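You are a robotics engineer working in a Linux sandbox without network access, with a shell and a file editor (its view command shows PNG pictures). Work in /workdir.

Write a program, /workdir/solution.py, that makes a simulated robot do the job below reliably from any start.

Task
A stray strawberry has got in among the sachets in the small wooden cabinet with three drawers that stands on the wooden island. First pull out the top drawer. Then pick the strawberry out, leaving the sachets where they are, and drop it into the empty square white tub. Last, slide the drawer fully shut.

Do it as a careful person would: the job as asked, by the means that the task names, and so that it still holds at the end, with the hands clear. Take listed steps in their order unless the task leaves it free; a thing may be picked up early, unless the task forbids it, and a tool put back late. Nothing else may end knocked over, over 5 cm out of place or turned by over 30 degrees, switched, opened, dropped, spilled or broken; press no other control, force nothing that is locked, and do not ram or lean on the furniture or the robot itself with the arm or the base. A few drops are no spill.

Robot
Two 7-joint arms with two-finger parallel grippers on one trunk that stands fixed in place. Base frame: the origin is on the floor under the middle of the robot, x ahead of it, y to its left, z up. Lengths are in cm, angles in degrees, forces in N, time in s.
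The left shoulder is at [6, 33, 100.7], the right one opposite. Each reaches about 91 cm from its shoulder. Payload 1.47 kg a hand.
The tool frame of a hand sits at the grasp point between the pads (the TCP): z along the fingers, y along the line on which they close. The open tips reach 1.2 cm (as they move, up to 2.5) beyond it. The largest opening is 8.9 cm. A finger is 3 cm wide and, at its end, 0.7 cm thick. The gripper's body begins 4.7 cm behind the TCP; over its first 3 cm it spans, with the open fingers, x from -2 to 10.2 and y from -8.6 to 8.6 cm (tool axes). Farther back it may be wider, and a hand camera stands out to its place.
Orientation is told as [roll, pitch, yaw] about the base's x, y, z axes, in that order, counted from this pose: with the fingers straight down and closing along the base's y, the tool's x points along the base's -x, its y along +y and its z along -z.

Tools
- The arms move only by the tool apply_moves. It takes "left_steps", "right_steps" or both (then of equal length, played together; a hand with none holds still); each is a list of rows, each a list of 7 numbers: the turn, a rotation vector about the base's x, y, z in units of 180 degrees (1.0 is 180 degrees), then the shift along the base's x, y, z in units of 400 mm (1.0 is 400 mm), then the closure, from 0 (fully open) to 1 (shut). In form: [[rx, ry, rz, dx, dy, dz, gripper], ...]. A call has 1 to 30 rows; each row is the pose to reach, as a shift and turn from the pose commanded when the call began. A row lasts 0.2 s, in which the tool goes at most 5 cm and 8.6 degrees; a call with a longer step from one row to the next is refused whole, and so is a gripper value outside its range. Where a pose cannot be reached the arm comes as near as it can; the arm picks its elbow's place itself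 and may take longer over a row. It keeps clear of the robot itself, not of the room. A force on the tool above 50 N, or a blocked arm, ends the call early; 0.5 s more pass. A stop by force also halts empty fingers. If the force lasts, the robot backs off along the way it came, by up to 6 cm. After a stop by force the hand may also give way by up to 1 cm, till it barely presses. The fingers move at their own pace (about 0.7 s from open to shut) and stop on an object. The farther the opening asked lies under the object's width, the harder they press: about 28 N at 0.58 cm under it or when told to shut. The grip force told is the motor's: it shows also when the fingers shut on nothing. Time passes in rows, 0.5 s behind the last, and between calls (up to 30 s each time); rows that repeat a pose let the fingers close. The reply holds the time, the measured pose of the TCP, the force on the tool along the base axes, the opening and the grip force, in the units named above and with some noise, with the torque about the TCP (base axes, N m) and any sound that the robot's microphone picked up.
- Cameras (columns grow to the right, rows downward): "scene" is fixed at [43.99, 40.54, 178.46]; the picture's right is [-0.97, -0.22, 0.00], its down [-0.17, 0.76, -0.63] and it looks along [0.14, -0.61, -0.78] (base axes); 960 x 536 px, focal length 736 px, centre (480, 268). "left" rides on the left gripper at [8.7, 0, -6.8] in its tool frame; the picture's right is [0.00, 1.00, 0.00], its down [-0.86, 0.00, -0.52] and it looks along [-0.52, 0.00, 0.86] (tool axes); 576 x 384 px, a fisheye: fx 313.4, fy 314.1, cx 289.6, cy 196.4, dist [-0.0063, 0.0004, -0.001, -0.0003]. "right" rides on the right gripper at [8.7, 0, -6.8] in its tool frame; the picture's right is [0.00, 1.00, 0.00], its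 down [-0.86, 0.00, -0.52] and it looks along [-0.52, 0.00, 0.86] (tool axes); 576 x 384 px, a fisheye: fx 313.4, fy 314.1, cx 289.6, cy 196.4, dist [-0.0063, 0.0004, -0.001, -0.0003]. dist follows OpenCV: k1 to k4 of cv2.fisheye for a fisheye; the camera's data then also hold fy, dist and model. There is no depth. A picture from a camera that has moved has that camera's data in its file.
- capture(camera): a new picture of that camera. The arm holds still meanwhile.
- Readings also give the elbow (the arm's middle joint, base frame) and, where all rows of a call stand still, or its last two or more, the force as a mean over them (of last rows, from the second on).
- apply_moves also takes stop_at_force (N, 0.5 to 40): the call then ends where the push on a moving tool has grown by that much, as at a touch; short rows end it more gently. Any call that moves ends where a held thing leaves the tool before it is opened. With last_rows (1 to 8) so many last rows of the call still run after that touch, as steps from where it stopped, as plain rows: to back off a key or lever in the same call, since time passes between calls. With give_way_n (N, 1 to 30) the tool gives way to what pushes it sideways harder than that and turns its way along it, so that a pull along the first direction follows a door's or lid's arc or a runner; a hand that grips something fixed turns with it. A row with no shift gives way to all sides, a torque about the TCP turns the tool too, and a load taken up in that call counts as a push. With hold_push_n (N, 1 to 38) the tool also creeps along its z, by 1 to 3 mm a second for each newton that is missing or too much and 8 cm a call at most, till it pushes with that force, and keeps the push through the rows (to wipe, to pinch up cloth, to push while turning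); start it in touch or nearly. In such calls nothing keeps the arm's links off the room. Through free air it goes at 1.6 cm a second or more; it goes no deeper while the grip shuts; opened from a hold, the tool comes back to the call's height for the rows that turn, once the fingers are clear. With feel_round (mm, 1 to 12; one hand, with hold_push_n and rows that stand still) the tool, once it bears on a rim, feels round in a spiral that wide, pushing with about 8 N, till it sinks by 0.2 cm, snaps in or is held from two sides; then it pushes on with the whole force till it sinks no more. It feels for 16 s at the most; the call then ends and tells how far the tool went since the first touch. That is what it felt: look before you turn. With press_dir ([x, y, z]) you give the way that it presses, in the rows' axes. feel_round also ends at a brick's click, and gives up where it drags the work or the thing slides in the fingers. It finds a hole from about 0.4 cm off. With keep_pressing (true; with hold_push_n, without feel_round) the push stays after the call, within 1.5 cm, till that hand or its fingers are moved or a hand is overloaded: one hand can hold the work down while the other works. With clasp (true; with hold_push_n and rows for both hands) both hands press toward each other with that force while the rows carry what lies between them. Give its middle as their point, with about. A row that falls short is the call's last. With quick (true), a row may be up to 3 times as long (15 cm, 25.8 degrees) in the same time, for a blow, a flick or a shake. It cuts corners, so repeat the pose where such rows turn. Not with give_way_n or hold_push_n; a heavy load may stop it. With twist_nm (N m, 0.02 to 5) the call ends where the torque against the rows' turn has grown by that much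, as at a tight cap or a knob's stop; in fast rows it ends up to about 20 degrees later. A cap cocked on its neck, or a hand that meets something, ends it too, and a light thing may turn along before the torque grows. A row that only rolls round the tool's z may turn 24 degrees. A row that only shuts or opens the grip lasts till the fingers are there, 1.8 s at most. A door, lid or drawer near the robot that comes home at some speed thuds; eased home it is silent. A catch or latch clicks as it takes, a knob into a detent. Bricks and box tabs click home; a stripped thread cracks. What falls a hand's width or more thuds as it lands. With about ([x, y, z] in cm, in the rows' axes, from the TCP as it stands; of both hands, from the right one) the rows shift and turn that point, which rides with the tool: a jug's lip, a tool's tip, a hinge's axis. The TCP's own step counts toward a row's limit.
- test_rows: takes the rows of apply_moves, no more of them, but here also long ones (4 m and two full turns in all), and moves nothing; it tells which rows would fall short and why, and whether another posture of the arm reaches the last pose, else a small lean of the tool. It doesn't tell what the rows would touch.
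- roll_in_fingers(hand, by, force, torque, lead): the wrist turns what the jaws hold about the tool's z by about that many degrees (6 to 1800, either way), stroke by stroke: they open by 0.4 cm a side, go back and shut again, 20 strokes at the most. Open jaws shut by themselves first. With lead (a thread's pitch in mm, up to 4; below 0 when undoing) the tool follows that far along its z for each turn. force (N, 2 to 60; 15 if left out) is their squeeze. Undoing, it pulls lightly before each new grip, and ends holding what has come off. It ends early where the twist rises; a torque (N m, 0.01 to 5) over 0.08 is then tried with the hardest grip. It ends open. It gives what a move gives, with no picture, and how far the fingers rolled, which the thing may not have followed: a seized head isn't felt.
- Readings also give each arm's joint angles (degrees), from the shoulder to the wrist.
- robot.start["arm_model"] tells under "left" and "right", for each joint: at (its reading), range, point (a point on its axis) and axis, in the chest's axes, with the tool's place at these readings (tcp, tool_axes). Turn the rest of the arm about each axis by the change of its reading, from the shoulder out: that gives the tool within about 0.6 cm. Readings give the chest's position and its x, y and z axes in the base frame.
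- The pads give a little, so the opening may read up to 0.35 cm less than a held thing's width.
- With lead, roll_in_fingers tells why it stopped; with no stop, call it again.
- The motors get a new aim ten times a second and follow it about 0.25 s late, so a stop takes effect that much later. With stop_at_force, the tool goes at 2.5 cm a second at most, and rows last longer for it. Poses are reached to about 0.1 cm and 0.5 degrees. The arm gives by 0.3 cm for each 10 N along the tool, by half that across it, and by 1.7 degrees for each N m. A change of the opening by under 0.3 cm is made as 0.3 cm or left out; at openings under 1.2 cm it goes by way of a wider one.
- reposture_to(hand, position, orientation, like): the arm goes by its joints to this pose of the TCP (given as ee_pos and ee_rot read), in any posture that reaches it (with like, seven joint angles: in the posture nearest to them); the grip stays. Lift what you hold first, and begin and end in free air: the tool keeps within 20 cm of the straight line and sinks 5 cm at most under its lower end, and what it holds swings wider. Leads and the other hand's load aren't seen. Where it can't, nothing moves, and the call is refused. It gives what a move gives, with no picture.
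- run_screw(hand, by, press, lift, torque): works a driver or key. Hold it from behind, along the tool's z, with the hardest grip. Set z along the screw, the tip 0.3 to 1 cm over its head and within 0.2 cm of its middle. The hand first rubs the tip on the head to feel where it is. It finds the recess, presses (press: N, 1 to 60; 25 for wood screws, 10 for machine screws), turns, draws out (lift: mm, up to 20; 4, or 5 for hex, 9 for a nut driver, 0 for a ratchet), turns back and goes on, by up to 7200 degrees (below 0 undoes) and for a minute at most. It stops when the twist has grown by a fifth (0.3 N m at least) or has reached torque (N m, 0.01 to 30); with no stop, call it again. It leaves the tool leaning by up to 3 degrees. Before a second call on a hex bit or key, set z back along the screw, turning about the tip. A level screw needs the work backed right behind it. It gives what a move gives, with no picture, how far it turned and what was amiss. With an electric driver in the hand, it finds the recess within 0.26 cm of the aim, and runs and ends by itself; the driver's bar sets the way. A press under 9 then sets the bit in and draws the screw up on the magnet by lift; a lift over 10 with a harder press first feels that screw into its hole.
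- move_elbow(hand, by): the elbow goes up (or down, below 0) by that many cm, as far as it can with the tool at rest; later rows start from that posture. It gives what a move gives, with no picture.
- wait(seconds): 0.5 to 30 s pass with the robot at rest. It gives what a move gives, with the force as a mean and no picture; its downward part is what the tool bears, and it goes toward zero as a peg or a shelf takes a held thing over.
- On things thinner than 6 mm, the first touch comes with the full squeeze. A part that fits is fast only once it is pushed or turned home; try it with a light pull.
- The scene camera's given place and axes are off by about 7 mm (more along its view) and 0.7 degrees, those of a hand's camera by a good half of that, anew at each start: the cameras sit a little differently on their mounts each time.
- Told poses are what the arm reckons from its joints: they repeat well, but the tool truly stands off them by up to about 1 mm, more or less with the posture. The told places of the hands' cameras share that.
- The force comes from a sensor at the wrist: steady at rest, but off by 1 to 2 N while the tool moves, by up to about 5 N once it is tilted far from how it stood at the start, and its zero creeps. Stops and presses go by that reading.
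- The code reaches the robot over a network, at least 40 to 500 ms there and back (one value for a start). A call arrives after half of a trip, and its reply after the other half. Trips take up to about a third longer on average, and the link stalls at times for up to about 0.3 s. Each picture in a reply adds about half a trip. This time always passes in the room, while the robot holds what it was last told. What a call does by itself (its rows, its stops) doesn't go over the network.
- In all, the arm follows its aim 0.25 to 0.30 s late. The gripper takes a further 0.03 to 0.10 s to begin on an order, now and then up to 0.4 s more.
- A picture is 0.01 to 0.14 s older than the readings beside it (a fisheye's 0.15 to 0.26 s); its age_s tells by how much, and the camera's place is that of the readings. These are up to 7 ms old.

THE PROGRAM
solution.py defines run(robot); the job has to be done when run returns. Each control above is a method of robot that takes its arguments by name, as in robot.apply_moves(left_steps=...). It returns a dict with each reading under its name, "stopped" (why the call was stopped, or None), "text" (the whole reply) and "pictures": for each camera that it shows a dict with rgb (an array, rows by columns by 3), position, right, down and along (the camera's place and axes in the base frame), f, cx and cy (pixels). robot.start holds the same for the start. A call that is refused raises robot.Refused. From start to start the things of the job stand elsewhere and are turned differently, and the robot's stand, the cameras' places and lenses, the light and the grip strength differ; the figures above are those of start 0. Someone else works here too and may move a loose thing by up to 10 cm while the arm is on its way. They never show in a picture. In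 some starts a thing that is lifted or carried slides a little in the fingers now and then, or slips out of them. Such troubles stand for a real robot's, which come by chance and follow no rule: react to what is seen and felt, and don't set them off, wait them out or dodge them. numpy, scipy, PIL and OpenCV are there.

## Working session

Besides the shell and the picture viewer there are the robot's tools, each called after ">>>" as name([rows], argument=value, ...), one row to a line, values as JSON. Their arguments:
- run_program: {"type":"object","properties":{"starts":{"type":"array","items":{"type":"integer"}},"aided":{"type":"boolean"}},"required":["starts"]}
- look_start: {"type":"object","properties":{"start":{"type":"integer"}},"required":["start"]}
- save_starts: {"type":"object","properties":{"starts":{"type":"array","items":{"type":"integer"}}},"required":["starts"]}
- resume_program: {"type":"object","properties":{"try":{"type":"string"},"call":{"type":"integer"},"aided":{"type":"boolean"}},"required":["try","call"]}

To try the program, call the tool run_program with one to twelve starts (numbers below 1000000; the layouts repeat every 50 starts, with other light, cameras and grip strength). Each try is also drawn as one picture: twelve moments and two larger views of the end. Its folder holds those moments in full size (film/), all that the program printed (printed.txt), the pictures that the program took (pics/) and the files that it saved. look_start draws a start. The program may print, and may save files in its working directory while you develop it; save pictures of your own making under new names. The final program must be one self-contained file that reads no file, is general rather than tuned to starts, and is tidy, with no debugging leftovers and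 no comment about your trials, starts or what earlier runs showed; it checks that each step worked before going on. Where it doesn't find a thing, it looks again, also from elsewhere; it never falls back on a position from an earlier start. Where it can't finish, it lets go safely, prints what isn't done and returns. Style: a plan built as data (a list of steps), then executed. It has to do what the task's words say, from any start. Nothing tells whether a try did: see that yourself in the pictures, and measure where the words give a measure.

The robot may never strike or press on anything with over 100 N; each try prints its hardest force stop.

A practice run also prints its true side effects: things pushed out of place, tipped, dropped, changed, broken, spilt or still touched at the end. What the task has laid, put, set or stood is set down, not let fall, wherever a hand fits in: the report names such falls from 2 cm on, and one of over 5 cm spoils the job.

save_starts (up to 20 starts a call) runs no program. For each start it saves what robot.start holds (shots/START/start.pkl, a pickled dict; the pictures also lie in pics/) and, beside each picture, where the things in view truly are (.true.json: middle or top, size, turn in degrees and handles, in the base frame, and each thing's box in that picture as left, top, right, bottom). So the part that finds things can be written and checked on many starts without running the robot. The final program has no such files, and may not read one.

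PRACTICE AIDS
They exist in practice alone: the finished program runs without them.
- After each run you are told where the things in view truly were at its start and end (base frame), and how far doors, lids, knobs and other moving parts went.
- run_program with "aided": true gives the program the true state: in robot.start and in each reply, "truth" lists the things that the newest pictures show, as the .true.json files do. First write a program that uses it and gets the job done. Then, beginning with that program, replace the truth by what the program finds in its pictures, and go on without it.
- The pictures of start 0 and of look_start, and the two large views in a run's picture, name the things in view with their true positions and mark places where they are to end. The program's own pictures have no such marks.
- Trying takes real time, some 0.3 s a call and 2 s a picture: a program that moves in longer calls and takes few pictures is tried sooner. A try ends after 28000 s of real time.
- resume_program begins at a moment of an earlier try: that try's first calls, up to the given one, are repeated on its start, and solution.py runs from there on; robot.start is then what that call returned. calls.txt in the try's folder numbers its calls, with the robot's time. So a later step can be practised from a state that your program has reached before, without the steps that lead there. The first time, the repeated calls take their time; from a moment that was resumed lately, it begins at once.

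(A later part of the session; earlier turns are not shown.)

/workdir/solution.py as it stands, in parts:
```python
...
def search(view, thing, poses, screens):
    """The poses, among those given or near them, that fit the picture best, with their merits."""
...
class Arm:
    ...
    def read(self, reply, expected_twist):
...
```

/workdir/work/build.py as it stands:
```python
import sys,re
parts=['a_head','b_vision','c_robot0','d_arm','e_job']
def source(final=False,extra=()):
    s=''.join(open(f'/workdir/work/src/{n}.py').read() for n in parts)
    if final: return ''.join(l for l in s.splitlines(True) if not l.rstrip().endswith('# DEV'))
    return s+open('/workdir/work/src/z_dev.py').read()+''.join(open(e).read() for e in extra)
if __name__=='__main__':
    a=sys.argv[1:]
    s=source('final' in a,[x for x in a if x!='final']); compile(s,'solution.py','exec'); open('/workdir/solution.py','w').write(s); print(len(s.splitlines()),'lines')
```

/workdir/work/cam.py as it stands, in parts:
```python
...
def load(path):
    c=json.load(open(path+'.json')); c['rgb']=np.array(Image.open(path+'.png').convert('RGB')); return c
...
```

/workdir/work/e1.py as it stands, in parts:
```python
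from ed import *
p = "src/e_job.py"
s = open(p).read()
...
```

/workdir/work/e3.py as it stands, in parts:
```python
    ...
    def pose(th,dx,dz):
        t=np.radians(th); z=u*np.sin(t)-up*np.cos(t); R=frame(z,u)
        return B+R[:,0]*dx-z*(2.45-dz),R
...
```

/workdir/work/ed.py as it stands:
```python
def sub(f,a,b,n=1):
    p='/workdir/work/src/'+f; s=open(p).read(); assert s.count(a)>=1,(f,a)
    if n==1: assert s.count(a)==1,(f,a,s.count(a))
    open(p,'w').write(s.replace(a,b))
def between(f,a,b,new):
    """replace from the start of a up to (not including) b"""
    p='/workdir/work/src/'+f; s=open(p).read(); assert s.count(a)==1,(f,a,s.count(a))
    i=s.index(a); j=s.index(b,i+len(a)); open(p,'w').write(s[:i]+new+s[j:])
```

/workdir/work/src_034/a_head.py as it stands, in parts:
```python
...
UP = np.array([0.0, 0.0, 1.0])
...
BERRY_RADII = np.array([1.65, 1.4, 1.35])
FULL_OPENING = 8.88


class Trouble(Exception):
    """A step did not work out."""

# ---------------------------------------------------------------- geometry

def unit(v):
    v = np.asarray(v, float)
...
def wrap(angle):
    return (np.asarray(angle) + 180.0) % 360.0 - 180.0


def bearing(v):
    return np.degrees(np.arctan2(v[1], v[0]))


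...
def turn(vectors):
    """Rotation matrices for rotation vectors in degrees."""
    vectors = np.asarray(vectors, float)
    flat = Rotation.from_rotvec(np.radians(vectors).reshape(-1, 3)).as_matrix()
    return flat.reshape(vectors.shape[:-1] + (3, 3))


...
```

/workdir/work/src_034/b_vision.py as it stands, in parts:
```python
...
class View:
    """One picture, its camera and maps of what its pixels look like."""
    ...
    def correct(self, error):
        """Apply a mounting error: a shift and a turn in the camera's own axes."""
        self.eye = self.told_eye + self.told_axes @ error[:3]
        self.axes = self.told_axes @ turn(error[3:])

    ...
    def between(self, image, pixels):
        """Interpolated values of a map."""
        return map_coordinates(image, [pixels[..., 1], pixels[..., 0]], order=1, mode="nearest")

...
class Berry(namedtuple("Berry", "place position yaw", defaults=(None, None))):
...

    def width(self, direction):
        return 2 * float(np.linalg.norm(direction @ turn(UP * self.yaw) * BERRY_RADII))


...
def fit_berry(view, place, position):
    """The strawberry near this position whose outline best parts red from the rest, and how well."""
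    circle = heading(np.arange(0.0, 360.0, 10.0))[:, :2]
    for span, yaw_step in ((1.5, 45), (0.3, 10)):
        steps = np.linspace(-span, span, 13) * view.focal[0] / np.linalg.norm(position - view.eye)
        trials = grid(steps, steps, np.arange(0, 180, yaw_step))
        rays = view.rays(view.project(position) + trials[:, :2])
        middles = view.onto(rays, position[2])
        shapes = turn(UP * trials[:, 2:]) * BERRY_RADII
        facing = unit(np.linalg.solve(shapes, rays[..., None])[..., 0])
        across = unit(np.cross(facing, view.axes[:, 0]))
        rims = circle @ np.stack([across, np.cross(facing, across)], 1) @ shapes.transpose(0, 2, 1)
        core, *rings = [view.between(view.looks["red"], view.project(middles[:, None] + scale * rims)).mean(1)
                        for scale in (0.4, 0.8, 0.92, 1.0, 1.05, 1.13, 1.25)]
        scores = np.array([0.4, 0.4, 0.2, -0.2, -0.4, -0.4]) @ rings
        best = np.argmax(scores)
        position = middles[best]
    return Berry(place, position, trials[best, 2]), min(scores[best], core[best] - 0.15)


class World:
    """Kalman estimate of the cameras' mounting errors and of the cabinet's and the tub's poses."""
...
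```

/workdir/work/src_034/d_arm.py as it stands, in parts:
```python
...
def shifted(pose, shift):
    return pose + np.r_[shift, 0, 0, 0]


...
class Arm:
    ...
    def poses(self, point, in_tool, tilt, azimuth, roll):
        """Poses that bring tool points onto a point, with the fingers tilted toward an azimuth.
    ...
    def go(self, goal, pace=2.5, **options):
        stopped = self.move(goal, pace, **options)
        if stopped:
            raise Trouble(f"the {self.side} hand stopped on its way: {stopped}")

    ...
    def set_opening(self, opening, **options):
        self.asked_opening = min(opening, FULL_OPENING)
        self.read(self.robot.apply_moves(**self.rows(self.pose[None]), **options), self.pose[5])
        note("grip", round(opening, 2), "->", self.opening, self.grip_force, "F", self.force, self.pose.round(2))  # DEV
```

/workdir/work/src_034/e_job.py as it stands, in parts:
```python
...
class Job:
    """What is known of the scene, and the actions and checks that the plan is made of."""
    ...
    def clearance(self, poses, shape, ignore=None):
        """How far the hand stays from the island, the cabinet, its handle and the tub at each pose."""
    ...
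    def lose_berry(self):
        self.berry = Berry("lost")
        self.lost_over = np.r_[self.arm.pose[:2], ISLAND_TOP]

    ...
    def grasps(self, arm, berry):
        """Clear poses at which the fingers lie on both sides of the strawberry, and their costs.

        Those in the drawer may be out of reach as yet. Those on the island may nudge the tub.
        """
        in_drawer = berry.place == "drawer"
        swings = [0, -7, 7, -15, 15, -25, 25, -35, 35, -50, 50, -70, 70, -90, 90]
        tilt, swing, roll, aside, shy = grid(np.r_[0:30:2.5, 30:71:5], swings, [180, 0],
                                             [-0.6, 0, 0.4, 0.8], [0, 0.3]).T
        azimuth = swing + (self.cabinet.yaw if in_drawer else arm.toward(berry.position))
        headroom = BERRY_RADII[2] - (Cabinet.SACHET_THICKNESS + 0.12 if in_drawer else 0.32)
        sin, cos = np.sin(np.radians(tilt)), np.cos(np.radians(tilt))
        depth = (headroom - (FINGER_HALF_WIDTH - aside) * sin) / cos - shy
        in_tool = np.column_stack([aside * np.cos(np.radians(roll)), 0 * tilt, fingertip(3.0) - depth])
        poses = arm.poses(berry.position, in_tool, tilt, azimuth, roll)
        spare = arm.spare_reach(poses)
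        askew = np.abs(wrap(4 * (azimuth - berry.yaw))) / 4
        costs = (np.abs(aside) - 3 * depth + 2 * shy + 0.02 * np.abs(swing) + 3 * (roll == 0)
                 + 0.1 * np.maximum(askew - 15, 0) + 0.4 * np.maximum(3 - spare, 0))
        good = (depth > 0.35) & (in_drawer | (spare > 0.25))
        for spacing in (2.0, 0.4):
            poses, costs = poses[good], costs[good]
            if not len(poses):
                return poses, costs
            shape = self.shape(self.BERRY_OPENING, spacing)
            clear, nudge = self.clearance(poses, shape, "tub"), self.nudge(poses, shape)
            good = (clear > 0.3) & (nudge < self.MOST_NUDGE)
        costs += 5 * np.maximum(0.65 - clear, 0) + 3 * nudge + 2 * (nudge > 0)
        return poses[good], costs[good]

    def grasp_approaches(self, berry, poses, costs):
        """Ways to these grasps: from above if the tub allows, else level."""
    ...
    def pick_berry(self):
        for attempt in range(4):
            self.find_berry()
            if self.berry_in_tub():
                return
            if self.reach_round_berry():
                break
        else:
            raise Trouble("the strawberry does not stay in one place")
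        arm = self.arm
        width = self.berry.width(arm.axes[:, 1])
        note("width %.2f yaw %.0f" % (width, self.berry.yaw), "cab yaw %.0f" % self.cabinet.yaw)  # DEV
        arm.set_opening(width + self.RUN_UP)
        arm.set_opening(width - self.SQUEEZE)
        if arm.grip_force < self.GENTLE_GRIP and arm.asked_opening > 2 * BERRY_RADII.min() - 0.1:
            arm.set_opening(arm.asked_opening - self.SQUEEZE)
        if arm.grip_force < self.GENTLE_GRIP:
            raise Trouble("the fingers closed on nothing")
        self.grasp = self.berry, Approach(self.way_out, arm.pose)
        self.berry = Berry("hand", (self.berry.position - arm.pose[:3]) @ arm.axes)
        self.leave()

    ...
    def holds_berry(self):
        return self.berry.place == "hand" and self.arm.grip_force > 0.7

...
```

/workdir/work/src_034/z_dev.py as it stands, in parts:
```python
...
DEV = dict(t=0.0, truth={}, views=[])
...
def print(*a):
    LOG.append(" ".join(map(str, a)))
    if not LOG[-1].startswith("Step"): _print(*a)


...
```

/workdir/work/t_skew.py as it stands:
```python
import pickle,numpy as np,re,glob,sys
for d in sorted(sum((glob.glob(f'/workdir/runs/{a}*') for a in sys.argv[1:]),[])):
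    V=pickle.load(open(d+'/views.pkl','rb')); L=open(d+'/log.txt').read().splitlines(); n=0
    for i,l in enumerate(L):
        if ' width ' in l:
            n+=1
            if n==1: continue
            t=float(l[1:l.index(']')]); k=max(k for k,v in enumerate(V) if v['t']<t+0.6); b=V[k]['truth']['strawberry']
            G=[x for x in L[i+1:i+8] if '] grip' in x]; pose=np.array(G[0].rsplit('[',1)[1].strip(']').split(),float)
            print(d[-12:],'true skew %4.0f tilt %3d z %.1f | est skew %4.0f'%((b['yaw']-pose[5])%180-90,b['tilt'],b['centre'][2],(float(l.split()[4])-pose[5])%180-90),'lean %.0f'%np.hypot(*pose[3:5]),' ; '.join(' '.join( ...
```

```bash
cd /workdir/work && python3 - <<'EOF'
from ed import *
between('b_vision.py','    def width(self, direction):','\n\n# ------','''    def skew(self, azimuth):
        """How far jaws that face this way are from lying square to it."""
        return np.abs(wrap(4 * (azimuth - self.yaw))) / 4

    def widths(self, direction):
        """The openings at which jaws that close along a direction may meet it, the widest first."""
        along = np.abs(direction @ turn(UP * self.yaw))
        square = list(2 * BERRY_RADII[np.argmax(along[:2]):2])
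        over_corners = 2 * along @ (BERRY_RADII - 0.4) + 0.8
        return square if self.skew(bearing(direction)) < MOST_SKEW else [over_corners] + square
''')
sub('a_head.py','FULL_OPENING = 8.88\n','MOST_SKEW = 15.0\nFULL_OPENING = 8.88\n')
sub('b_vision.py','((1.5, 45), (0.3, 10))','((1.5, 45), (0.3, 6))')
f='e_job.py'
sub(f,'''        askew = np.abs(wrap(4 * (azimuth - berry.yaw))) / 4
''','''        skew = berry.skew(azimuth)
''')
sub(f,'+ 0.1 * np.maximum(askew - 15, 0) +','+ 0.2 * np.maximum(skew - 7, 0) + 5 * (skew >= MOST_SKEW) +')
sub(f,'swings = [0, -7, 7, -15, 15, -25, 25, -35, 35, -50, 50, -70, 70, -90, 90]','swings = np.r_[-90:-45:14, -48:49:8, 62:91:14]')
between(f,'''        width = self.berry.width(arm.axes[:, 1])
''','''        self.grasp = self.berry, Approach''','''        widths = self.berry.widths(arm.axes[:, 1])
        note("width %.2f yaw %.0f" % (widths[0], self.berry.yaw), "cab yaw %.0f" % self.cabinet.yaw)  # DEV
        arm.set_opening(widths[0] + self.RUN_UP)
        for width in widths:
            arm.set_opening(width - self.SQUEEZE)
            if arm.grip_force > self.GENTLE_GRIP:
                break
        else:
            raise Trouble("the fingers closed on nothing")
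''')
EOF
cat > t_yaw.py <<'EOF'
import sys,pickle,glob,time
from build import source
exec(source()); print=_print
def note(*a,**k): pass
out={}
for d in sorted(sum((glob.glob(f'/workdir/runs/{a}*') for a in sys.argv[1:]),[])):
    V=pickle.load(open(d+'/views.pkl','rb'))
    for k,v in enumerate(V):
        b=v['truth'].get('strawberry')
        if not b or v['camera']=='scene' or not 112<b['centre'][2]<113 or v['mean'][22]<10: continue
        p=dict(v['picture']); p['rgb']=cv2.imdecode(p['rgb'],1)
        if p['along'][2]>-0.8: continue
        view=View(v['camera'],p,v['balls']); m=v.get('after',v['mean']); view.correct(m[World.SLOTS[v['camera']]])
        c=np.array(b['centre']); dist=np.linalg.norm(c-view.eye)
        berry,score=fit_berry(view,'drawer',c)
        if score>0.4: out.setdefault('close' if dist<14 else 'entry' if dist<19.5 else 'far',[]).append(int((berry.yaw-b['yaw']+90)%180-90))
for k,v in out.items(): print(k,np.mean(v).round(1),np.std(v).round(1),v)
EOF
timeout 500 python3 t_yaw.py 032 033 035 | head; timeout 300 python3 t_cover.py | head
```

```text
far -1.4 3.5 [0, 0, -1, -1, -1, 2, -4, 2, 2, 2, 2, 2, -4, 2, -4, 7, -5, -5, -5, 2, -4, -1, -7, 0, -6, 3, -3, 0, 0, -3, -1, -7, 1, -1, -7, -8, 4, -2, -2, -2, -2, -2, 2, -4, -5, 1, 1, 4, -2, 0, -6, 4, -2, -1, -7, 0, 1, -5, 5, -7, -7]
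close -0.9 11.0 [0, -1, -16, -16, -34, -4, 2, 1, 7, -4, -1, 0, 3, 0, 15, 5, 5, 4, 4, 4, -8, 2, 1, 7, -2, 12, -32, 5, 18, -5, -1]
entry 1.0 0.0 [1]
0 drag 0 r t20 a0.8 d0.61 az 0 0.8s | 1 drag 2.0 r t20 a0.8 d0.61 az 0 1.5s | 2 drag 0 r t20 a0.8 d0.61 az 0 0.8s | 3 drag 5.5 l t20 a0.8 d0.61 az 0 1.6s | 4 drag 0 r t20 a0.8 d0.61 az 0 0.7s | 5 drag 10.5 l t20 a0.8 d0.61 az -0 1.5s | 6 drag 12.5 r t20 a0.8 d0.61 az 0 1.5s | 7 drag 0 r t10 a0.0 d0.57 az -0 0.7s | 8 drag 8.0 l t20 a0.8 d0.61 az -0 1.4s | 9 drag 0 l t20 a0.8 d0.61 az 0 0.8s | 10 drag 0 r t20 a0.8 d0.61 az 0 0.8s | 11 drag 0 r t8 a-0.0 d0.63 az 0 0.8s | 12 drag 0 r t20 a0.8 d0.61 az -0 0.8s | 13 drag 0 r t18 a0.4 d0.51 az 0 0.8s | 14 drag 0 r t20 a0.8 d0.61 az 0 0.7s | 15 drag 0 r t8 a-0.0 d0.63 az -0 0.7s | 16 drag 3.0 r t20 a0.8 d0.61 az 0 1.6s | 17 drag 0 r t20 a0.8 d0.61 az 0 0.8s | 18 drag 0 r t22 a0.8 d0.59 az -0 0.7s | 19 drag 0 r t12 a0.0 d0.51 az 0 0.7s | 20 drag 4.0 r t20 a0.8 d0.61 az 0 1.7s | 21 drag 0 r t8 a-0.0 d0.63 az 0 0.8s | 22 drag 0 r t20 a0.8 d0.61 az 0 0.8s | 23 drag 0 r t12 a0.0 d0.51 az 0 0.8s | 24 drag 0 r t13 a0.0 d0.51 az 0 0.8s | 25 drag 2.0 r t20 a0.8 d0.61 az 0 1.5s | 26 drag 0 r t20 a0.8 d0.61 az 0 0.8s | 27 drag 0 r t8 a0.0 d0.63 az 0 0.8s | 28 drag 2.5 r t20 a0.8 d0.61 az -0 1.4s | 29 drag 0 r t20 a0.8 d0.61 az 0 0.7s | 
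```

```bash
cd /workdir/work && grep -n "MOST_SKEW" src/* | cut -c1-160 && python3 - <<'EOF'
from ed import *
sub('e_job.py','''        return poses[good], costs[good]

    def grasp_approaches''','''        square = berry.skew(poses[:, 5]) < MOST_SKEW
        if in_drawer and np.any(good & square):
            good &= square
        return poses[good], costs[good]

    def grasp_approaches''')
EOF
cat > x8.py <<'EOF'


_leave, _run2, FAKE = Job.leave, run, {}
def leave(self):
    if self.holds_berry() and "turn" in FAKE:
        a, arm = FAKE.pop("turn"), self.arm; print("FAKE turn %.0f" % a); p = arm.pose.copy()
        arm.go(shifted(p, 0.8 * UP), 0.5); q = arm.pose + [0, 0, 0, 0, 0, a]
        shape = self.shape(4.6, 0.5)
        while self.clearance(q[None], shape)[0] < 0.35: q = shifted(q, 0.3 * UP + 0.15 * self.cabinet.inward)
        arm.go(np.r_[q[:5], p[5]], 0.6); arm.go(q, 1.0); arm.set_opening(4.6); arm.go(shifted(q, 3 * UP), 1.0); self.lose_berry()
    _leave(self)
Job.leave = leave


def run(robot):
    rng = np.random.default_rng(int(abs(sum(robot.start["left_ee_pos"])) * 100))
    FAKE["turn"] = rng.uniform(15, 50) * rng.choice([-1, 1])
    _run2(robot)
EOF
python3 build.py x8.py
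```

```text
src/a_head.py:20:MOST_SKEW = 15.0
src/b_vision.py:310:        return square if self.skew(bearing(direction)) < MOST_SKEW else [over_corners] + square
src/e_job.py:410:                 + 0.2 * np.maximum(skew - 7, 0) + 5 * (skew >= MOST_SKEW) + 0.4 * np.maximum(3 - spare, 0))
1593 lines
```

>>> run_program(starts=[107,111,115,119,123,124,127,117], aided=true)

```text
start 107: the program ran to its end; ended at 146 s after 78 calls; force stops 0; side effects: none; picture: runs/036_start107/film.png
truly, at the start (base frame, cm): sweetener drawer middle [76.1, -17.1, 113.2], slid to 0.0 (shut 0.0, open 12.0); strawberry middle [77.5, -17.3, 112.4], turned -95.0 degrees; plastic tub middle [55.1, 1.5, 93.0], turned 128.0 degrees; sweetener sachet middle [77.5, -12.7, 111.3], turned -86.0 degrees
truly, at the end (base frame, cm): sweetener drawer middle [76.2, -17.1, 113.2], slid to 0.0 (shut 0.0, open 12.0); strawberry middle [54.7, 3.5, 89.7], turned -87.0 degrees; plastic tub middle [55.1, 1.5, 93.0], turned 128.0 degrees; sweetener sachet middle [76.1, -22.1, 111.3], turned -82.0 degrees
truly, parts that move: sweetener drawer slides from 0 (shut) to 120 (open) mm: 0 at the start, 0 to 119.3 on the way, 0 at the end; salt drawer slides from 0 (shut) to 120 (open) mm: 0 at the start, 0 to 0 on the way, 0 at the end; pepper drawer slides from 0 (shut) to 120 (open) mm: 0 at the start, 0 to 0 on the way, 0 at the end; call key slides from 0 (shut) to 3 (open) mm: -0 at the start, -0 to -0 on the way, -0 at the end; 9 key slides from 0 (shut) to 3 (open) mm: -0 at the start, -0 to -0 on the way, -0 at the end; 6 key slides from 0 (shut) to 3 (open) mm: -0 at the start, -0 to -0 on the way, -0 at the end; 0 key slides from 0 (shut) to 3 (open)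 mm: -0 at the start, -0 to -0 on the way, -0 at the end; 3 key slides from 0 (shut) to 3 (open) mm: -0 at the start, -0 to -0 on the way, -0 at the end
FAKE turn 41
Trouble: the right hand stopped on its way: out of reach
The job is done.
cpu 10.5

start 111: the program ran to its end; ended at 138 s after 69 calls; force stops 0; side effects: none; picture: runs/036_start111/film.png
truly, at the start (base frame, cm): sweetener drawer middle [65.9, -66.3, 113.2], slid to 0.0 (shut 0.0, open 12.0); strawberry middle [67.0, -67.2, 112.4], turned -130.0 degrees; plastic tub middle [43.5, -48.0, 93.0], turned 123.0 degrees
truly, at the end (base frame, cm): sweetener drawer middle [65.9, -66.3, 113.2], slid to 0.01 (shut 0.0, open 12.0); strawberry middle [42.2, -47.5, 89.8], turned -109.0 degrees; plastic tub middle [43.5, -48.0, 93.0], turned 123.0 degrees; sweetener sachet middle [64.1, -71.3, 111.3], turned -113.0 degrees; sweetener sachet middle [69.4, -63.4, 111.3], turned -120.0 degrees; salt drawer middle [65.9, -66.3, 102.6], slid to 0.0 (shut 0.0, open 12.0)
truly, parts that move: sweetener drawer slides from 0 (shut) to 120 (open) mm: 0 at the start, 0 to 117.7 on the way, 0.1 at the end; salt drawer slides from 0 (shut) to 120 (open) mm: 0 at the start, 0 to 0 on the way, 0 at the end; pepper drawer slides from 0 (shut) to 120 (open) mm: 0 at the start, 0 to 0 on the way, 0 at the end; call key slides from 0 (shut) to 3 (open) mm: -0 at the start, -0 to -0 on the way, -0 at the end; 9 key slides from 0 (shut) to 3 (open) mm: -0 at the start, -0 to -0 on the way, -0 at the end; 6 key slides from 0 (shut) to 3 (open) mm: -0 at the start, -0 to -0 on the way, -0 at the end; 0 key slides from 0 (shut) to 3 (open) mm: -0 at the start, -0 to -0 on the way, -0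 at the end; 3 key slides from 0 (shut) to 3 (open) mm: -0 at the start, -0 to -0 on the way, -0 at the end
FAKE turn -49
The job is done.
cpu 11.2

start 115: the program ran to its end; ended at 159 s after 76 calls; force stops 0; side effects: none; picture: runs/036_start115/film.png
truly, at the start (base frame, cm): sweetener drawer middle [73.4, -22.0, 113.2], slid to 0.0 (shut 0.0, open 12.0); strawberry middle [74.8, -22.1, 112.4], turned -96.0 degrees; plastic tub middle [58.2, 1.4, 93.0], turned 164.0 degrees; sweetener sachet middle [73.9, -26.5, 111.3], turned -91.0 degrees
truly, at the end (base frame, cm): sweetener drawer middle [73.5, -21.9, 113.2], slid to 0.01 (shut 0.0, open 12.0); strawberry middle [60.8, 2.3, 89.7], turned -75.0 degrees; plastic tub middle [58.2, 1.4, 93.0], turned 164.0 degrees; sweetener sachet middle [73.9, -26.5, 111.3], turned -91.0 degrees; sweetener sachet middle [73.9, -17.7, 111.3], turned -81.0 degrees; salt drawer middle [73.5, -21.9, 102.6], slid to 0.0 (shut 0.0, open 12.0)
truly, parts that move: sweetener drawer slides from 0 (shut) to 120 (open) mm: 0 at the start, 0 to 119.8 on the way, 0.1 at the end; salt drawer slides from 0 (shut) to 120 (open) mm: 0 at the start, 0 to 0 on the way, 0 at the end; pepper drawer slides from 0 (shut) to 120 (open) mm: 0 at the start, 0 to 0 on the way, 0 at the end; call key slides from 0 (shut) to 3 (open) mm: -0 at the start, -0 to -0 on the way, -0 at the end; 9 key slides from 0 (shut) to 3 (open) mm: -0 at the start, -0 to -0 on the way, -0 at the end; 6 key slides from 0 (shut) to 3 (open) mm: -0 at the start, -0 to -0 on the way, -0 at the end; 0 key slides from 0 (shut) to 3 (open) mm: -0 at the start, -0 to -0 on the way, -0 at the end; 3 key slides from 0 (shut) to 3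 (open) mm: -0 at the start, -0 to -0 on the way, -0 at the end
FAKE turn -25
The job is done.
cpu 10.4

start 119: the program ran to its end; ended at 161 s after 72 calls; force stops 0; side effects: none; picture: runs/036_start119/film.png
truly, at the start (base frame, cm): sweetener drawer middle [73.1, -5.9, 113.2], slid to 0.0 (shut 0.0, open 12.0); strawberry middle [74.5, -5.9, 112.4], turned -90.0 degrees; plastic tub middle [54.7, 3.1, 93.0], turned 105.0 degrees
truly, at the end (base frame, cm): sweetener drawer middle [73.1, -5.8, 113.2], slid to 0.01 (shut 0.0, open 12.0); strawberry middle [55.9, 0.9, 89.8], turned -38.0 degrees; plastic tub middle [54.7, 3.0, 93.0], turned 105.0 degrees; sweetener sachet middle [73.9, -10.5, 111.3], turned -86.0 degrees
truly, parts that move: sweetener drawer slides from 0 (shut) to 120 (open) mm: 0 at the start, 0 to 118.4 on the way, 0.1 at the end; salt drawer slides from 0 (shut) to 120 (open) mm: 0 at the start, 0 to 0 on the way, 0 at the end; pepper drawer slides from 0 (shut) to 120 (open) mm: 0 at the start, 0 to 0 on the way, 0 at the end; call key slides from 0 (shut) to 3 (open) mm: -0 at the start, -0 to -0 on the way, -0 at the end; 9 key slides from 0 (shut) to 3 (open) mm: -0 at the start, -0 to -0 on the way, -0 at the end; 6 key slides from 0 (shut) to 3 (open) mm: -0 at the start, -0 to -0 on the way, -0 at the end; 0 key slides from 0 (shut) to 3 (open) mm: -0 at the start, -0 to -0 on the way, -0 at the end; 3 key slides from 0 (shut) to 3 (open) mm: -0 at the start, -0 to -0 on the way, -0 at the end
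FAKE turn -21
The job is done.
cpu 10.4

start 123: the program ran to its end; ended at 154 s after 73 calls; force stops 0; side effects: none; picture: runs/036_start123/film.png
truly, at the start (base frame, cm): sweetener drawer middle [77.0, -14.0, 113.2], slid to 0.0 (shut 0.0, open 12.0); strawberry middle [78.4, -14.1, 112.4], turned -91.0 degrees; plastic tub middle [56.5, -14.5, 93.0], turned -132.0 degrees
truly, at the end (base frame, cm): sweetener drawer middle [77.0, -14.0, 113.2], slid to 0.01 (shut 0.0, open 12.0); strawberry middle [58.0, -13.8, 89.7], turned -69.0 degrees; plastic tub middle [56.5, -14.4, 93.0], turned -132.0 degrees
truly, parts that move: sweetener drawer slides from 0 (shut) to 120 (open) mm: 0 at the start, 0 to 120 on the way, 0.1 at the end; salt drawer slides from 0 (shut) to 120 (open) mm: 0 at the start, 0 to 0 on the way, 0 at the end; pepper drawer slides from 0 (shut) to 120 (open) mm: 0 at the start, 0 to 0 on the way, 0 at the end; call key slides from 0 (shut) to 3 (open) mm: -0 at the start, -0 to -0 on the way, -0 at the end; 9 key slides from 0 (shut) to 3 (open) mm: -0 at the start, -0 to -0 on the way, -0 at the end; 6 key slides from 0 (shut) to 3 (open) mm: -0 at the start, -0 to -0 on the way, -0 at the end; 0 key slides from 0 (shut) to 3 (open) mm: -0 at the start, -0 to -0 on the way, -0 at the end; 3 key slides from 0 (shut) to 3 (open) mm: -0 at the start, -0 to -0 on the way, -0 at the end
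FAKE turn 30
Trouble: the right hand stopped on its way: out of reach
The job is done.
cpu 10.7

start 124: the program ran to its end; ended at 122 s after 60 calls; force stops 0; side effects: none; picture: runs/036_start124/film.png
truly, at the start (base frame, cm): sweetener drawer middle [77.0, -19.6, 113.2], slid to 0.0 (shut 0.0, open 12.0); strawberry middle [78.4, -19.7, 112.4], turned -97.0 degrees; plastic tub middle [63.0, 14.4, 93.0], turned -20.0 degrees
truly, at the end (base frame, cm): sweetener drawer middle [77.0, -19.5, 113.2], slid to 0.0 (shut 0.0, open 12.0); strawberry middle [64.9, 13.5, 89.7], turned -39.0 degrees; plastic tub middle [63.0, 14.4, 93.0], turned -20.0 degrees; sweetener sachet middle [77.4, -24.1, 111.3], turned -92.0 degrees
truly, parts that move: sweetener drawer slides from 0 (shut) to 120 (open) mm: 0 at the start, 0 to 119.3 on the way, 0 at the end; salt drawer slides from 0 (shut) to 120 (open) mm: 0 at the start, 0 to 0 on the way, 0 at the end; pepper drawer slides from 0 (shut) to 120 (open) mm: 0 at the start, 0 to 0 on the way, 0 at the end; call key slides from 0 (shut) to 3 (open) mm: -0 at the start, -0 to -0 on the way, -0 at the end; 9 key slides from 0 (shut) to 3 (open) mm: -0 at the start, -0 to -0 on the way, -0 at the end; 6 key slides from 0 (shut) to 3 (open) mm: -0 at the start, -0 to -0 on the way, -0 at the end; 0 key slides from 0 (shut) to 3 (open) mm: -0 at the start, -0 to -0 on the way, -0 at the end; 3 key slides from 0 (shut) to 3 (open) mm: -0 at the start, -0 to -0 on the way, -0 at the end
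FAKE turn -47
Trouble: the right hand stopped on its way: out of reach
The job is done.
cpu 9.5

start 127: the program ran to its end; ended at 145 s after 73 calls; force stops 0; side effects: none; picture: runs/036_start127/film.png
truly, at the start (base frame, cm): sweetener drawer middle [72.3, -10.0, 113.2], slid to 0.0 (shut 0.0, open 12.0); strawberry middle [73.7, -10.0, 112.4], turned -90.0 degrees; plastic tub middle [56.2, 16.2, 93.0], turned 2.0 degrees; sweetener sachet middle [73.1, -14.5, 111.3], turned -86.0 degrees; sweetener sachet middle [73.2, -5.5, 111.3], turned -81.0 degrees; salt drawer middle [72.3, -10.0, 102.6], slid to 0.0 (shut 0.0, open 12.0)
truly, at the end (base frame, cm): sweetener drawer middle [72.3, -10.0, 113.2], slid to 0.0 (shut 0.0, open 12.0); strawberry middle [57.3, 13.8, 89.8], turned -34.0 degrees; plastic tub middle [56.2, 16.2, 93.0], turned 2.0 degrees; sweetener sachet middle [72.9, -14.7, 111.3], turned -82.0 degrees; sweetener sachet middle [73.1, -5.4, 111.3], turned -81.0 degrees
truly, parts that move: sweetener drawer slides from 0 (shut) to 120 (open) mm: 0 at the start, 0 to 119.5 on the way, 0 at the end; salt drawer slides from 0 (shut) to 120 (open) mm: 0 at the start, 0 to 0 on the way, 0 at the end; pepper drawer slides from 0 (shut) to 120 (open) mm: 0 at the start, 0 to 0 on the way, 0 at the end; call key slides from 0 (shut) to 3 (open) mm: -0 at the start, -0 to -0 on the way, -0 at the end; 9 key slides from 0 (shut) to 3 (open) mm: -0 at the start, -0 to -0 on the way, -0 at the end; 6 key slides from 0 (shut) to 3 (open) mm: -0 at the start, -0 to -0 on the way, -0 at the end; 0 key slides from 0 (shut) to 3 (open) mm: -0 at the start, -0 to -0 on the way, -0 at the end; 3 key slides from 0 (shut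) to 3 (open) mm: -0 at the start, -0 to -0 on the way, -0 at the end
FAKE turn -44
Trouble: the right hand stopped on its way: out of reach
The job is done.
cpu 10.0

start 117: the program ran to its end; ended at 122 s after 62 calls; force stops 0; side effects: none; picture: runs/036_start117/film.png
truly, at the start (base frame, cm): sweetener drawer middle [77.5, -7.7, 113.2], slid to 0.0 (shut 0.0, open 12.0); strawberry middle [78.9, -7.8, 112.4], turned -95.0 degrees; plastic tub middle [57.7, 5.3, 93.0], turned -12.0 degrees
truly, at the end (base frame, cm): sweetener drawer middle [77.6, -7.7, 113.2], slid to 0.0 (shut 0.0, open 12.0); strawberry middle [59.1, 7.3, 89.7], turned -43.0 degrees; plastic tub middle [57.7, 5.3, 93.0], turned -12.0 degrees
truly, parts that move: sweetener drawer slides from 0 (shut) to 120 (open) mm: 0 at the start, 0 to 119.7 on the way, 0 at the end; salt drawer slides from 0 (shut) to 120 (open) mm: 0 at the start, 0 to 0 on the way, 0 at the end; pepper drawer slides from 0 (shut) to 120 (open) mm: 0 at the start, 0 to 0 on the way, 0 at the end; call key slides from 0 (shut) to 3 (open) mm: -0 at the start, -0 to -0 on the way, -0 at the end; 9 key slides from 0 (shut) to 3 (open) mm: -0 at the start, -0 to -0 on the way, -0 at the end; 6 key slides from 0 (shut) to 3 (open) mm: -0 at the start, -0 to -0 on the way, -0 at the end; 0 key slides from 0 (shut) to 3 (open) mm: -0 at the start, -0 to -0 on the way, -0 at the end; 3 key slides from 0 (shut) to 3 (open) mm: -0 at the start, -0 to -0 on the way, -0 at the end
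FAKE turn -43
Trouble: the right hand stopped on its way: out of reach
The job is done.
cpu 8.8
```

```bash
cd /workdir/work && python3 t_skew.py 036; grep -h -B1 "out of reach" ../runs/036*/log.txt | grep move | cut -c1-330
```

```text
036_start107 true skew   16 tilt   0 z 112.4 | est skew   -1 lean 15 3.52 -> 3.56 0.3 ; 2.82 -> 3.16 7.0 ; right [ 67.1 -16.
036_start111 true skew  -18 tilt   8 z 112.7 | est skew  -18 lean 10 4.02 -> 3.99 0.0 ; 3.32 -> 3.36 0.3 ; 2.82 -> 3.04 6.7 ; right [ 58.7 -61.2
036_start115 true skew  -11 tilt   7 z 112.6 | est skew  -15 lean 7 3.52 -> 3.55 0.2 ; 2.82 -> 3.12 5.8 ; right [ 63. -20.9
036_start119 true skew   -4 tilt   0 z 112.4 | est skew   -2 lean 15 3.52 -> 3.56 0.1 ; 2.82 -> 3.12 9.7 ; right [ 63.4 -6.1
036_start123 true skew   14 tilt   6 z 112.7 | est skew    3 lean 13 3.52 -> 3.51 0.1 ; 2.82 -> 3.08 6.1 ; right [ 67. -14.2
036_start127 true skew  -12 tilt   0 z 112.4 | est skew   -4 lean 7 3.52 -> 3.55 0.3 ; 2.82 -> 3.12 8.2 ; right [ 63.2 -10.2
[69] move right [  66.4  -16.1  120.3    9.8   -0.9 -144.8] -> [-0.09 -0.1  -2.88  0.1   0.26 -0.46] [-153.  -46.  131.   20.   36.  109.  -27.] F [ 0.   0.  -0.1] grip 4.56 0.1 None ['right hand out of reach, approached as far as the arm can: row 1 (row 1: the arm is stretched; short by 0.5 cm and 0.0 degrees)']
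[58] move right [  67.2   -7.   115.3   19.9   -1.9 -184.8] -> [ 0.07 -0.1  -0.03 -0.   -0.03 -0.1 ] [-125.  -40.  119.   50.   30.   85.   16.] F [-0.5  0.1  0.1] grip 3.05 6.7 None []
[60] move right [  68.6   -7.2  118.    19.9   -1.9 -184.8] -> [-0.31  0.04 -0.49  0.04  0.51 -0.01] [-142.  -48.  125.   24.   36.   97.   20.] F [-0.6  0.2  0.2] grip 3.05 6.8 None ['right hand out of reach, approached as far as the arm can: row 6 (row 6: the arm is stretched; short by 0.4 cm and 0.0 degrees)']
[64] move right [  68.6   -7.2  118.    19.9   -1.9 -227.8] -> [-0.31 -0.07 -0.28  0.38  0.1  12.46] [-147.  -42.  156.   28.    8.   93.   55.] F [-0.6  0.1  0.2] grip 3.05 6.8 None ['right hand out of reach, approached as far as the arm can: row 16 (row 16: the arm is stretched; short by 0.3 cm and 3.0 degrees)']
[74] move right [  62.8   -6.   119.4   12.4   -0.3 -201.2] -> [-0.07 -0.03 -0.86  0.17 -0.25  0.06] [ 21.  44.  35.  20. -34. 108.  52.] F [-0.1  0.  -0.1] grip 4.63 0.0 None ['right hand out of reach, approached as far as the arm can: row 3 (row 3: the arm is stretched; short by 0.4 cm and 0.0 degrees)']
[74] move right [  66.8  -14.   120.1   12.3   -0.1 -150.9] -> [-0.01  0.02 -2.23  0.06 -0.25 -0.14] [-151.  -46.  130.   21.   36.  107.  -19.] F [ 0.  -0.1  0. ] grip 4.64 0.1 None ['right hand out of reach, approached as far as the arm can: row 2 (row 2: the arm is stretched; short by 0.8 cm and 0.0 degrees)']
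[64] move right [  67.2  -18.5  117.4    9.7   -1.  -186.9] -> [-0.15 -0.07 -0.18  0.2  -0.02 -0.01] [-156.  -40.  151.   28.   17.  104.   15.] F [ 0.  -0.4 -0.3] grip 2.96 6.3 None []
[67] move right [  67.2  -18.5  117.4    9.7   -1.  -233.9] -> [-0.12 -0.1  -0.04  0.3  -0.05 22.2 ] [-162.  -45.  165.   18.    9.  108.   43.] F [ 0.  -0.1 -0.1] grip 2.96 6.2 None ['right hand out of reach, approached as far as the arm can: row 14 (row 14: joint 3 at its end (1 is at the shoulder); short by 0.3 cm and 3.0 deg
[68] move right [  62.5  -10.1  120.2    7.5    0.2 -223.7] -> [-0.05 -0.1  -2.2  -0.08 -0.1  -0.03] [ 23.  42.   3.  20.  -5. 111.  66.] F [-0.3  0.1 -0.1] grip 4.63 0.1 None ['right hand out of reach, approached as far as the arm can: row 2 (row 2: the arm is stretched; short by 0.7 cm and 0.0 degrees)']
```

```bash
cd /workdir/work && cp -r src src_036 && python3 build.py final && cd .. && (python3 -m pyflakes solution.py; python3 -m pycodestyle --max-line-length=120 solution.py) 2>&1 | head; python3 - <<'EOF'
import ast,re,collections
s=open('/workdir/solution.py').read(); t=ast.parse(s)
words=collections.Counter(re.findall(r'[A-Za-z_]\w*',s))
for n in ast.walk(t):
    if isinstance(n,(ast.FunctionDef,ast.ClassDef)) and words[n.name]<2: print('unused def',n.name)
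    if isinstance(n,ast.Name) and isinstance(n.ctx,ast.Store) and words[n.id]<2: print('unused name',n.id)
    if isinstance(n,ast.Attribute) and isinstance(n.ctx,ast.Store) and words[n.attr]<2: print('unused attr',n.attr)
L=s.splitlines()
print('long',[(i+1,len(l)) for i,l in enumerate(L) if len(l)>120])
print('blank3',[m.start() for m in re.finditer(r'\n{4,}',s)])
print([l for l in L if re.search(r'DEV|dev_|note\(|truth|open\(|pickle|last_fit|last_merits',l)])
print([l.strip() for l in L if '#' in l])
EOF
sed -n '/def grasps/,/def put_berry_back/p' solution.py
```

```text
1494 lines
python3.13: No module named pyflakes
python3.13: No module named pycodestyle
long []
blank3 [31244]
[]
['# ---------------------------------------------------------------- geometry', '# ---------------------------------------------------------------- pictures', '# ---------------------------------------------------------------- the things and their shapes', '# ---------------------------------------------------------------- finding and following them', '# ---------------------------------------------------------------- the robot', '# ---------------------------------------------------------------- the job', '# -------- moving', '# -------- looking', '# -------- the drawer', '# -------- the strawberry', '# -------- beginning and end', '# -------- checks']
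    def grasps(self, arm, berry):
        """Clear poses at which the fingers lie on both sides of the strawberry, and their costs.

        Those in the drawer may be out of reach as yet. Those on the island may nudge the tub.
        """
        in_drawer = berry.place == "drawer"
        swings = np.r_[-90:-45:14, -48:49:8, 62:91:14]
        tilt, swing, roll, aside, shy = grid(np.r_[0:30:2.5, 30:71:5], swings, [180, 0],
                                             [-0.6, 0, 0.4, 0.8], [0, 0.3]).T
        azimuth = swing + (self.cabinet.yaw if in_drawer else arm.toward(berry.position))
        headroom = BERRY_RADII[2] - (Cabinet.SACHET_THICKNESS + 0.12 if in_drawer else 0.32)
        sin, cos = np.sin(np.radians(tilt)), np.cos(np.radians(tilt))
        depth = (headroom - (FINGER_HALF_WIDTH - aside) * sin) / cos - shy
        in_tool = np.column_stack([aside * np.cos(np.radians(roll)), 0 * tilt, fingertip(3.0) - depth])
        poses = arm.poses(berry.position, in_tool, tilt, azimuth, roll)
        spare = arm.spare_reach(poses)
        skew = berry.skew(azimuth)
        costs = (np.abs(aside) - 3 * depth + 2 * shy + 0.02 * np.abs(swing) + 3 * (roll == 0)
                 + 0.2 * np.maximum(skew - 7, 0) + 5 * (skew >= MOST_SKEW) + 0.4 * np.maximum(3 - spare, 0))
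        good = (depth > 0.35) & (in_drawer | (spare > 0.25))
        for spacing in (2.0, 0.4):
            poses, costs = poses[good], costs[good]
            if not len(poses):
                return poses, costs
            shape = self.shape(self.BERRY_OPENING, spacing)
            clear, nudge = self.clearance(poses, shape, "tub"), self.nudge(poses, shape)
            good = (clear > 0.3) & (nudge < self.MOST_NUDGE)
        costs += 5 * np.maximum(0.65 - clear, 0) + 3 * nudge + 2 * (nudge > 0)
        square = berry.skew(poses[:, 5]) < MOST_SKEW
        if in_drawer and np.any(good & square):
            good &= square
        return poses[good], costs[good]

    def grasp_approaches(self, berry, poses, costs):
        """Ways to these grasps: from above if the tub allows, else level."""
        shape = self.shape(self.BERRY_OPENING, 0.4)
        lean = heading(self.cabinet.yaw if berry.place == "drawer" else self.arm.toward(berry.position))

        def entries(pose):
            above = [pose + np.r_[0, 0, 8.5, more * lean] for more in (20, 10, 0)] + [drawn_back(pose, 9)]
            back = -heading(bearing(pose[3:5]))
            low = [shifted(pose, away * back + rise * UP) for away, rise in ((0, 4), (5, 3), (7, 0), (4.5, 0))]
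            for entry in above + low:
                nudges = self.nudge(poses_between(entry, pose, 0.5), shape)
                if not nudges.any() or (entry[2] == pose[2] and nudges[0] == 0 and nudges.max() < self.MOST_NUDGE):
                    yield entry

        return self.approaches(poses, costs, entries, shape, 0.29, "tub")

    def draw_cabinet_nearer(self, poses):
        """Pull on the open drawer just so far that the cabinet follows and these poses are in reach."""
        cabinet = self.cabinet
        rim = self.tub.place(self.tub.ring(0, Tub.HEIGHT - 5, 9)[0], self.tub.pose)
        for distance in np.arange(1.0, 14.0, 0.5):
            spare = self.arm.spare_reach(shifted(poses, -distance * cabinet.inward)).max()
            crowded = cabinet.distance(rim + distance * cabinet.inward).min() < 1.0
            if spare > (0.5 if crowded else 1.3):
                self.pull(distance + Cabinet.FULL_TRAVEL - cabinet.travel)
                return
        raise Trouble("the strawberry is out of reach")

    def sighting(self, berry):
        """The strawberry as the hand's camera sees it now; as it was, if its place is out of sight."""
        view = self.look()
        if berry.place == "drawer":
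            self.world.follow(view, self.cabinet, widely=self.way_out is None)
        return min(self.berries(view), default=berry if self.hidden(berry.position, view.eye) > 0.3 else None,
                   key=lambda seen: np.linalg.norm(seen.position - berry.position))

    def reach_round_berry(self):
        """Bring the open fingers to both sides of the strawberry; False if it has to be found anew."""
        berry = self.berry
        options = {arm: self.grasps(arm, berry) for arm in self.arms}
        if not any(len(poses) for poses, costs in options.values()):
            raise Trouble("there is no room for the fingers round the strawberry")
        self.choose_arm(options)
        arm, (poses, costs) = self.arm, options[self.arm]
        reachable = arm.spare_reach(poses) > 0.25
        if not reachable.any():
            self.draw_cabinet_nearer(poses)
            return False
        arm.set_opening(self.BERRY_OPENING)
        entry, target = self.travel(self.grasp_approaches(berry, poses[reachable], costs[reachable]))
        seen = self.sighting(berry)
        if seen is None or np.linalg.norm(seen.position - berry.position) > 0.5:
            return False
        self.enter(Approach(entry, shifted(target, seen.position - berry.position)))
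        berry, seen = seen, self.sighting(seen)
        if seen is None or np.linalg.norm(seen.position - berry.position) > 0.7:
            self.leave()
            return False
        off_centre = (seen.position - arm.pose[:3]) @ arm.axes[:, 1]
        if abs(off_centre) > 0.15:
            arm.go(shifted(arm.pose, off_centre * arm.axes[:, 1]))
        self.berry = seen._replace(yaw=berry.yaw)
        return True

    def pick_berry(self):
        for attempt in range(4):
            self.find_berry()
            if self.berry_in_tub():
                return
            if self.reach_round_berry():
                break
        else:
            raise Trouble("the strawberry does not stay in one place")
        arm = self.arm
        widths = self.berry.widths(arm.axes[:, 1])
        arm.set_opening(widths[0] + self.RUN_UP)
        for width in widths:
            arm.set_opening(width - self.SQUEEZE)
            if arm.grip_force > self.GENTLE_GRIP:
                break
        else:
            raise Trouble("the fingers closed on nothing")
        self.grasp = self.berry, Approach(self.way_out, arm.pose)
        self.berry = Berry("hand", (self.berry.position - arm.pose[:3]) @ arm.axes)
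        self.leave()

    def put_berry_back(self):
```

```bash
cd /workdir/work && python3 - <<'EOF'
p='src/c_robot0.py'; s=open(p).read(); open(p,'w').write(s.rstrip('\n')+'\n')
EOF
python3 build.py final && python3 -c "
import re; s=open('/workdir/solution.py').read(); print(re.findall(r'.{20}\n{4,}.{20}',s))"
```

```text
1493 lines
[]
```

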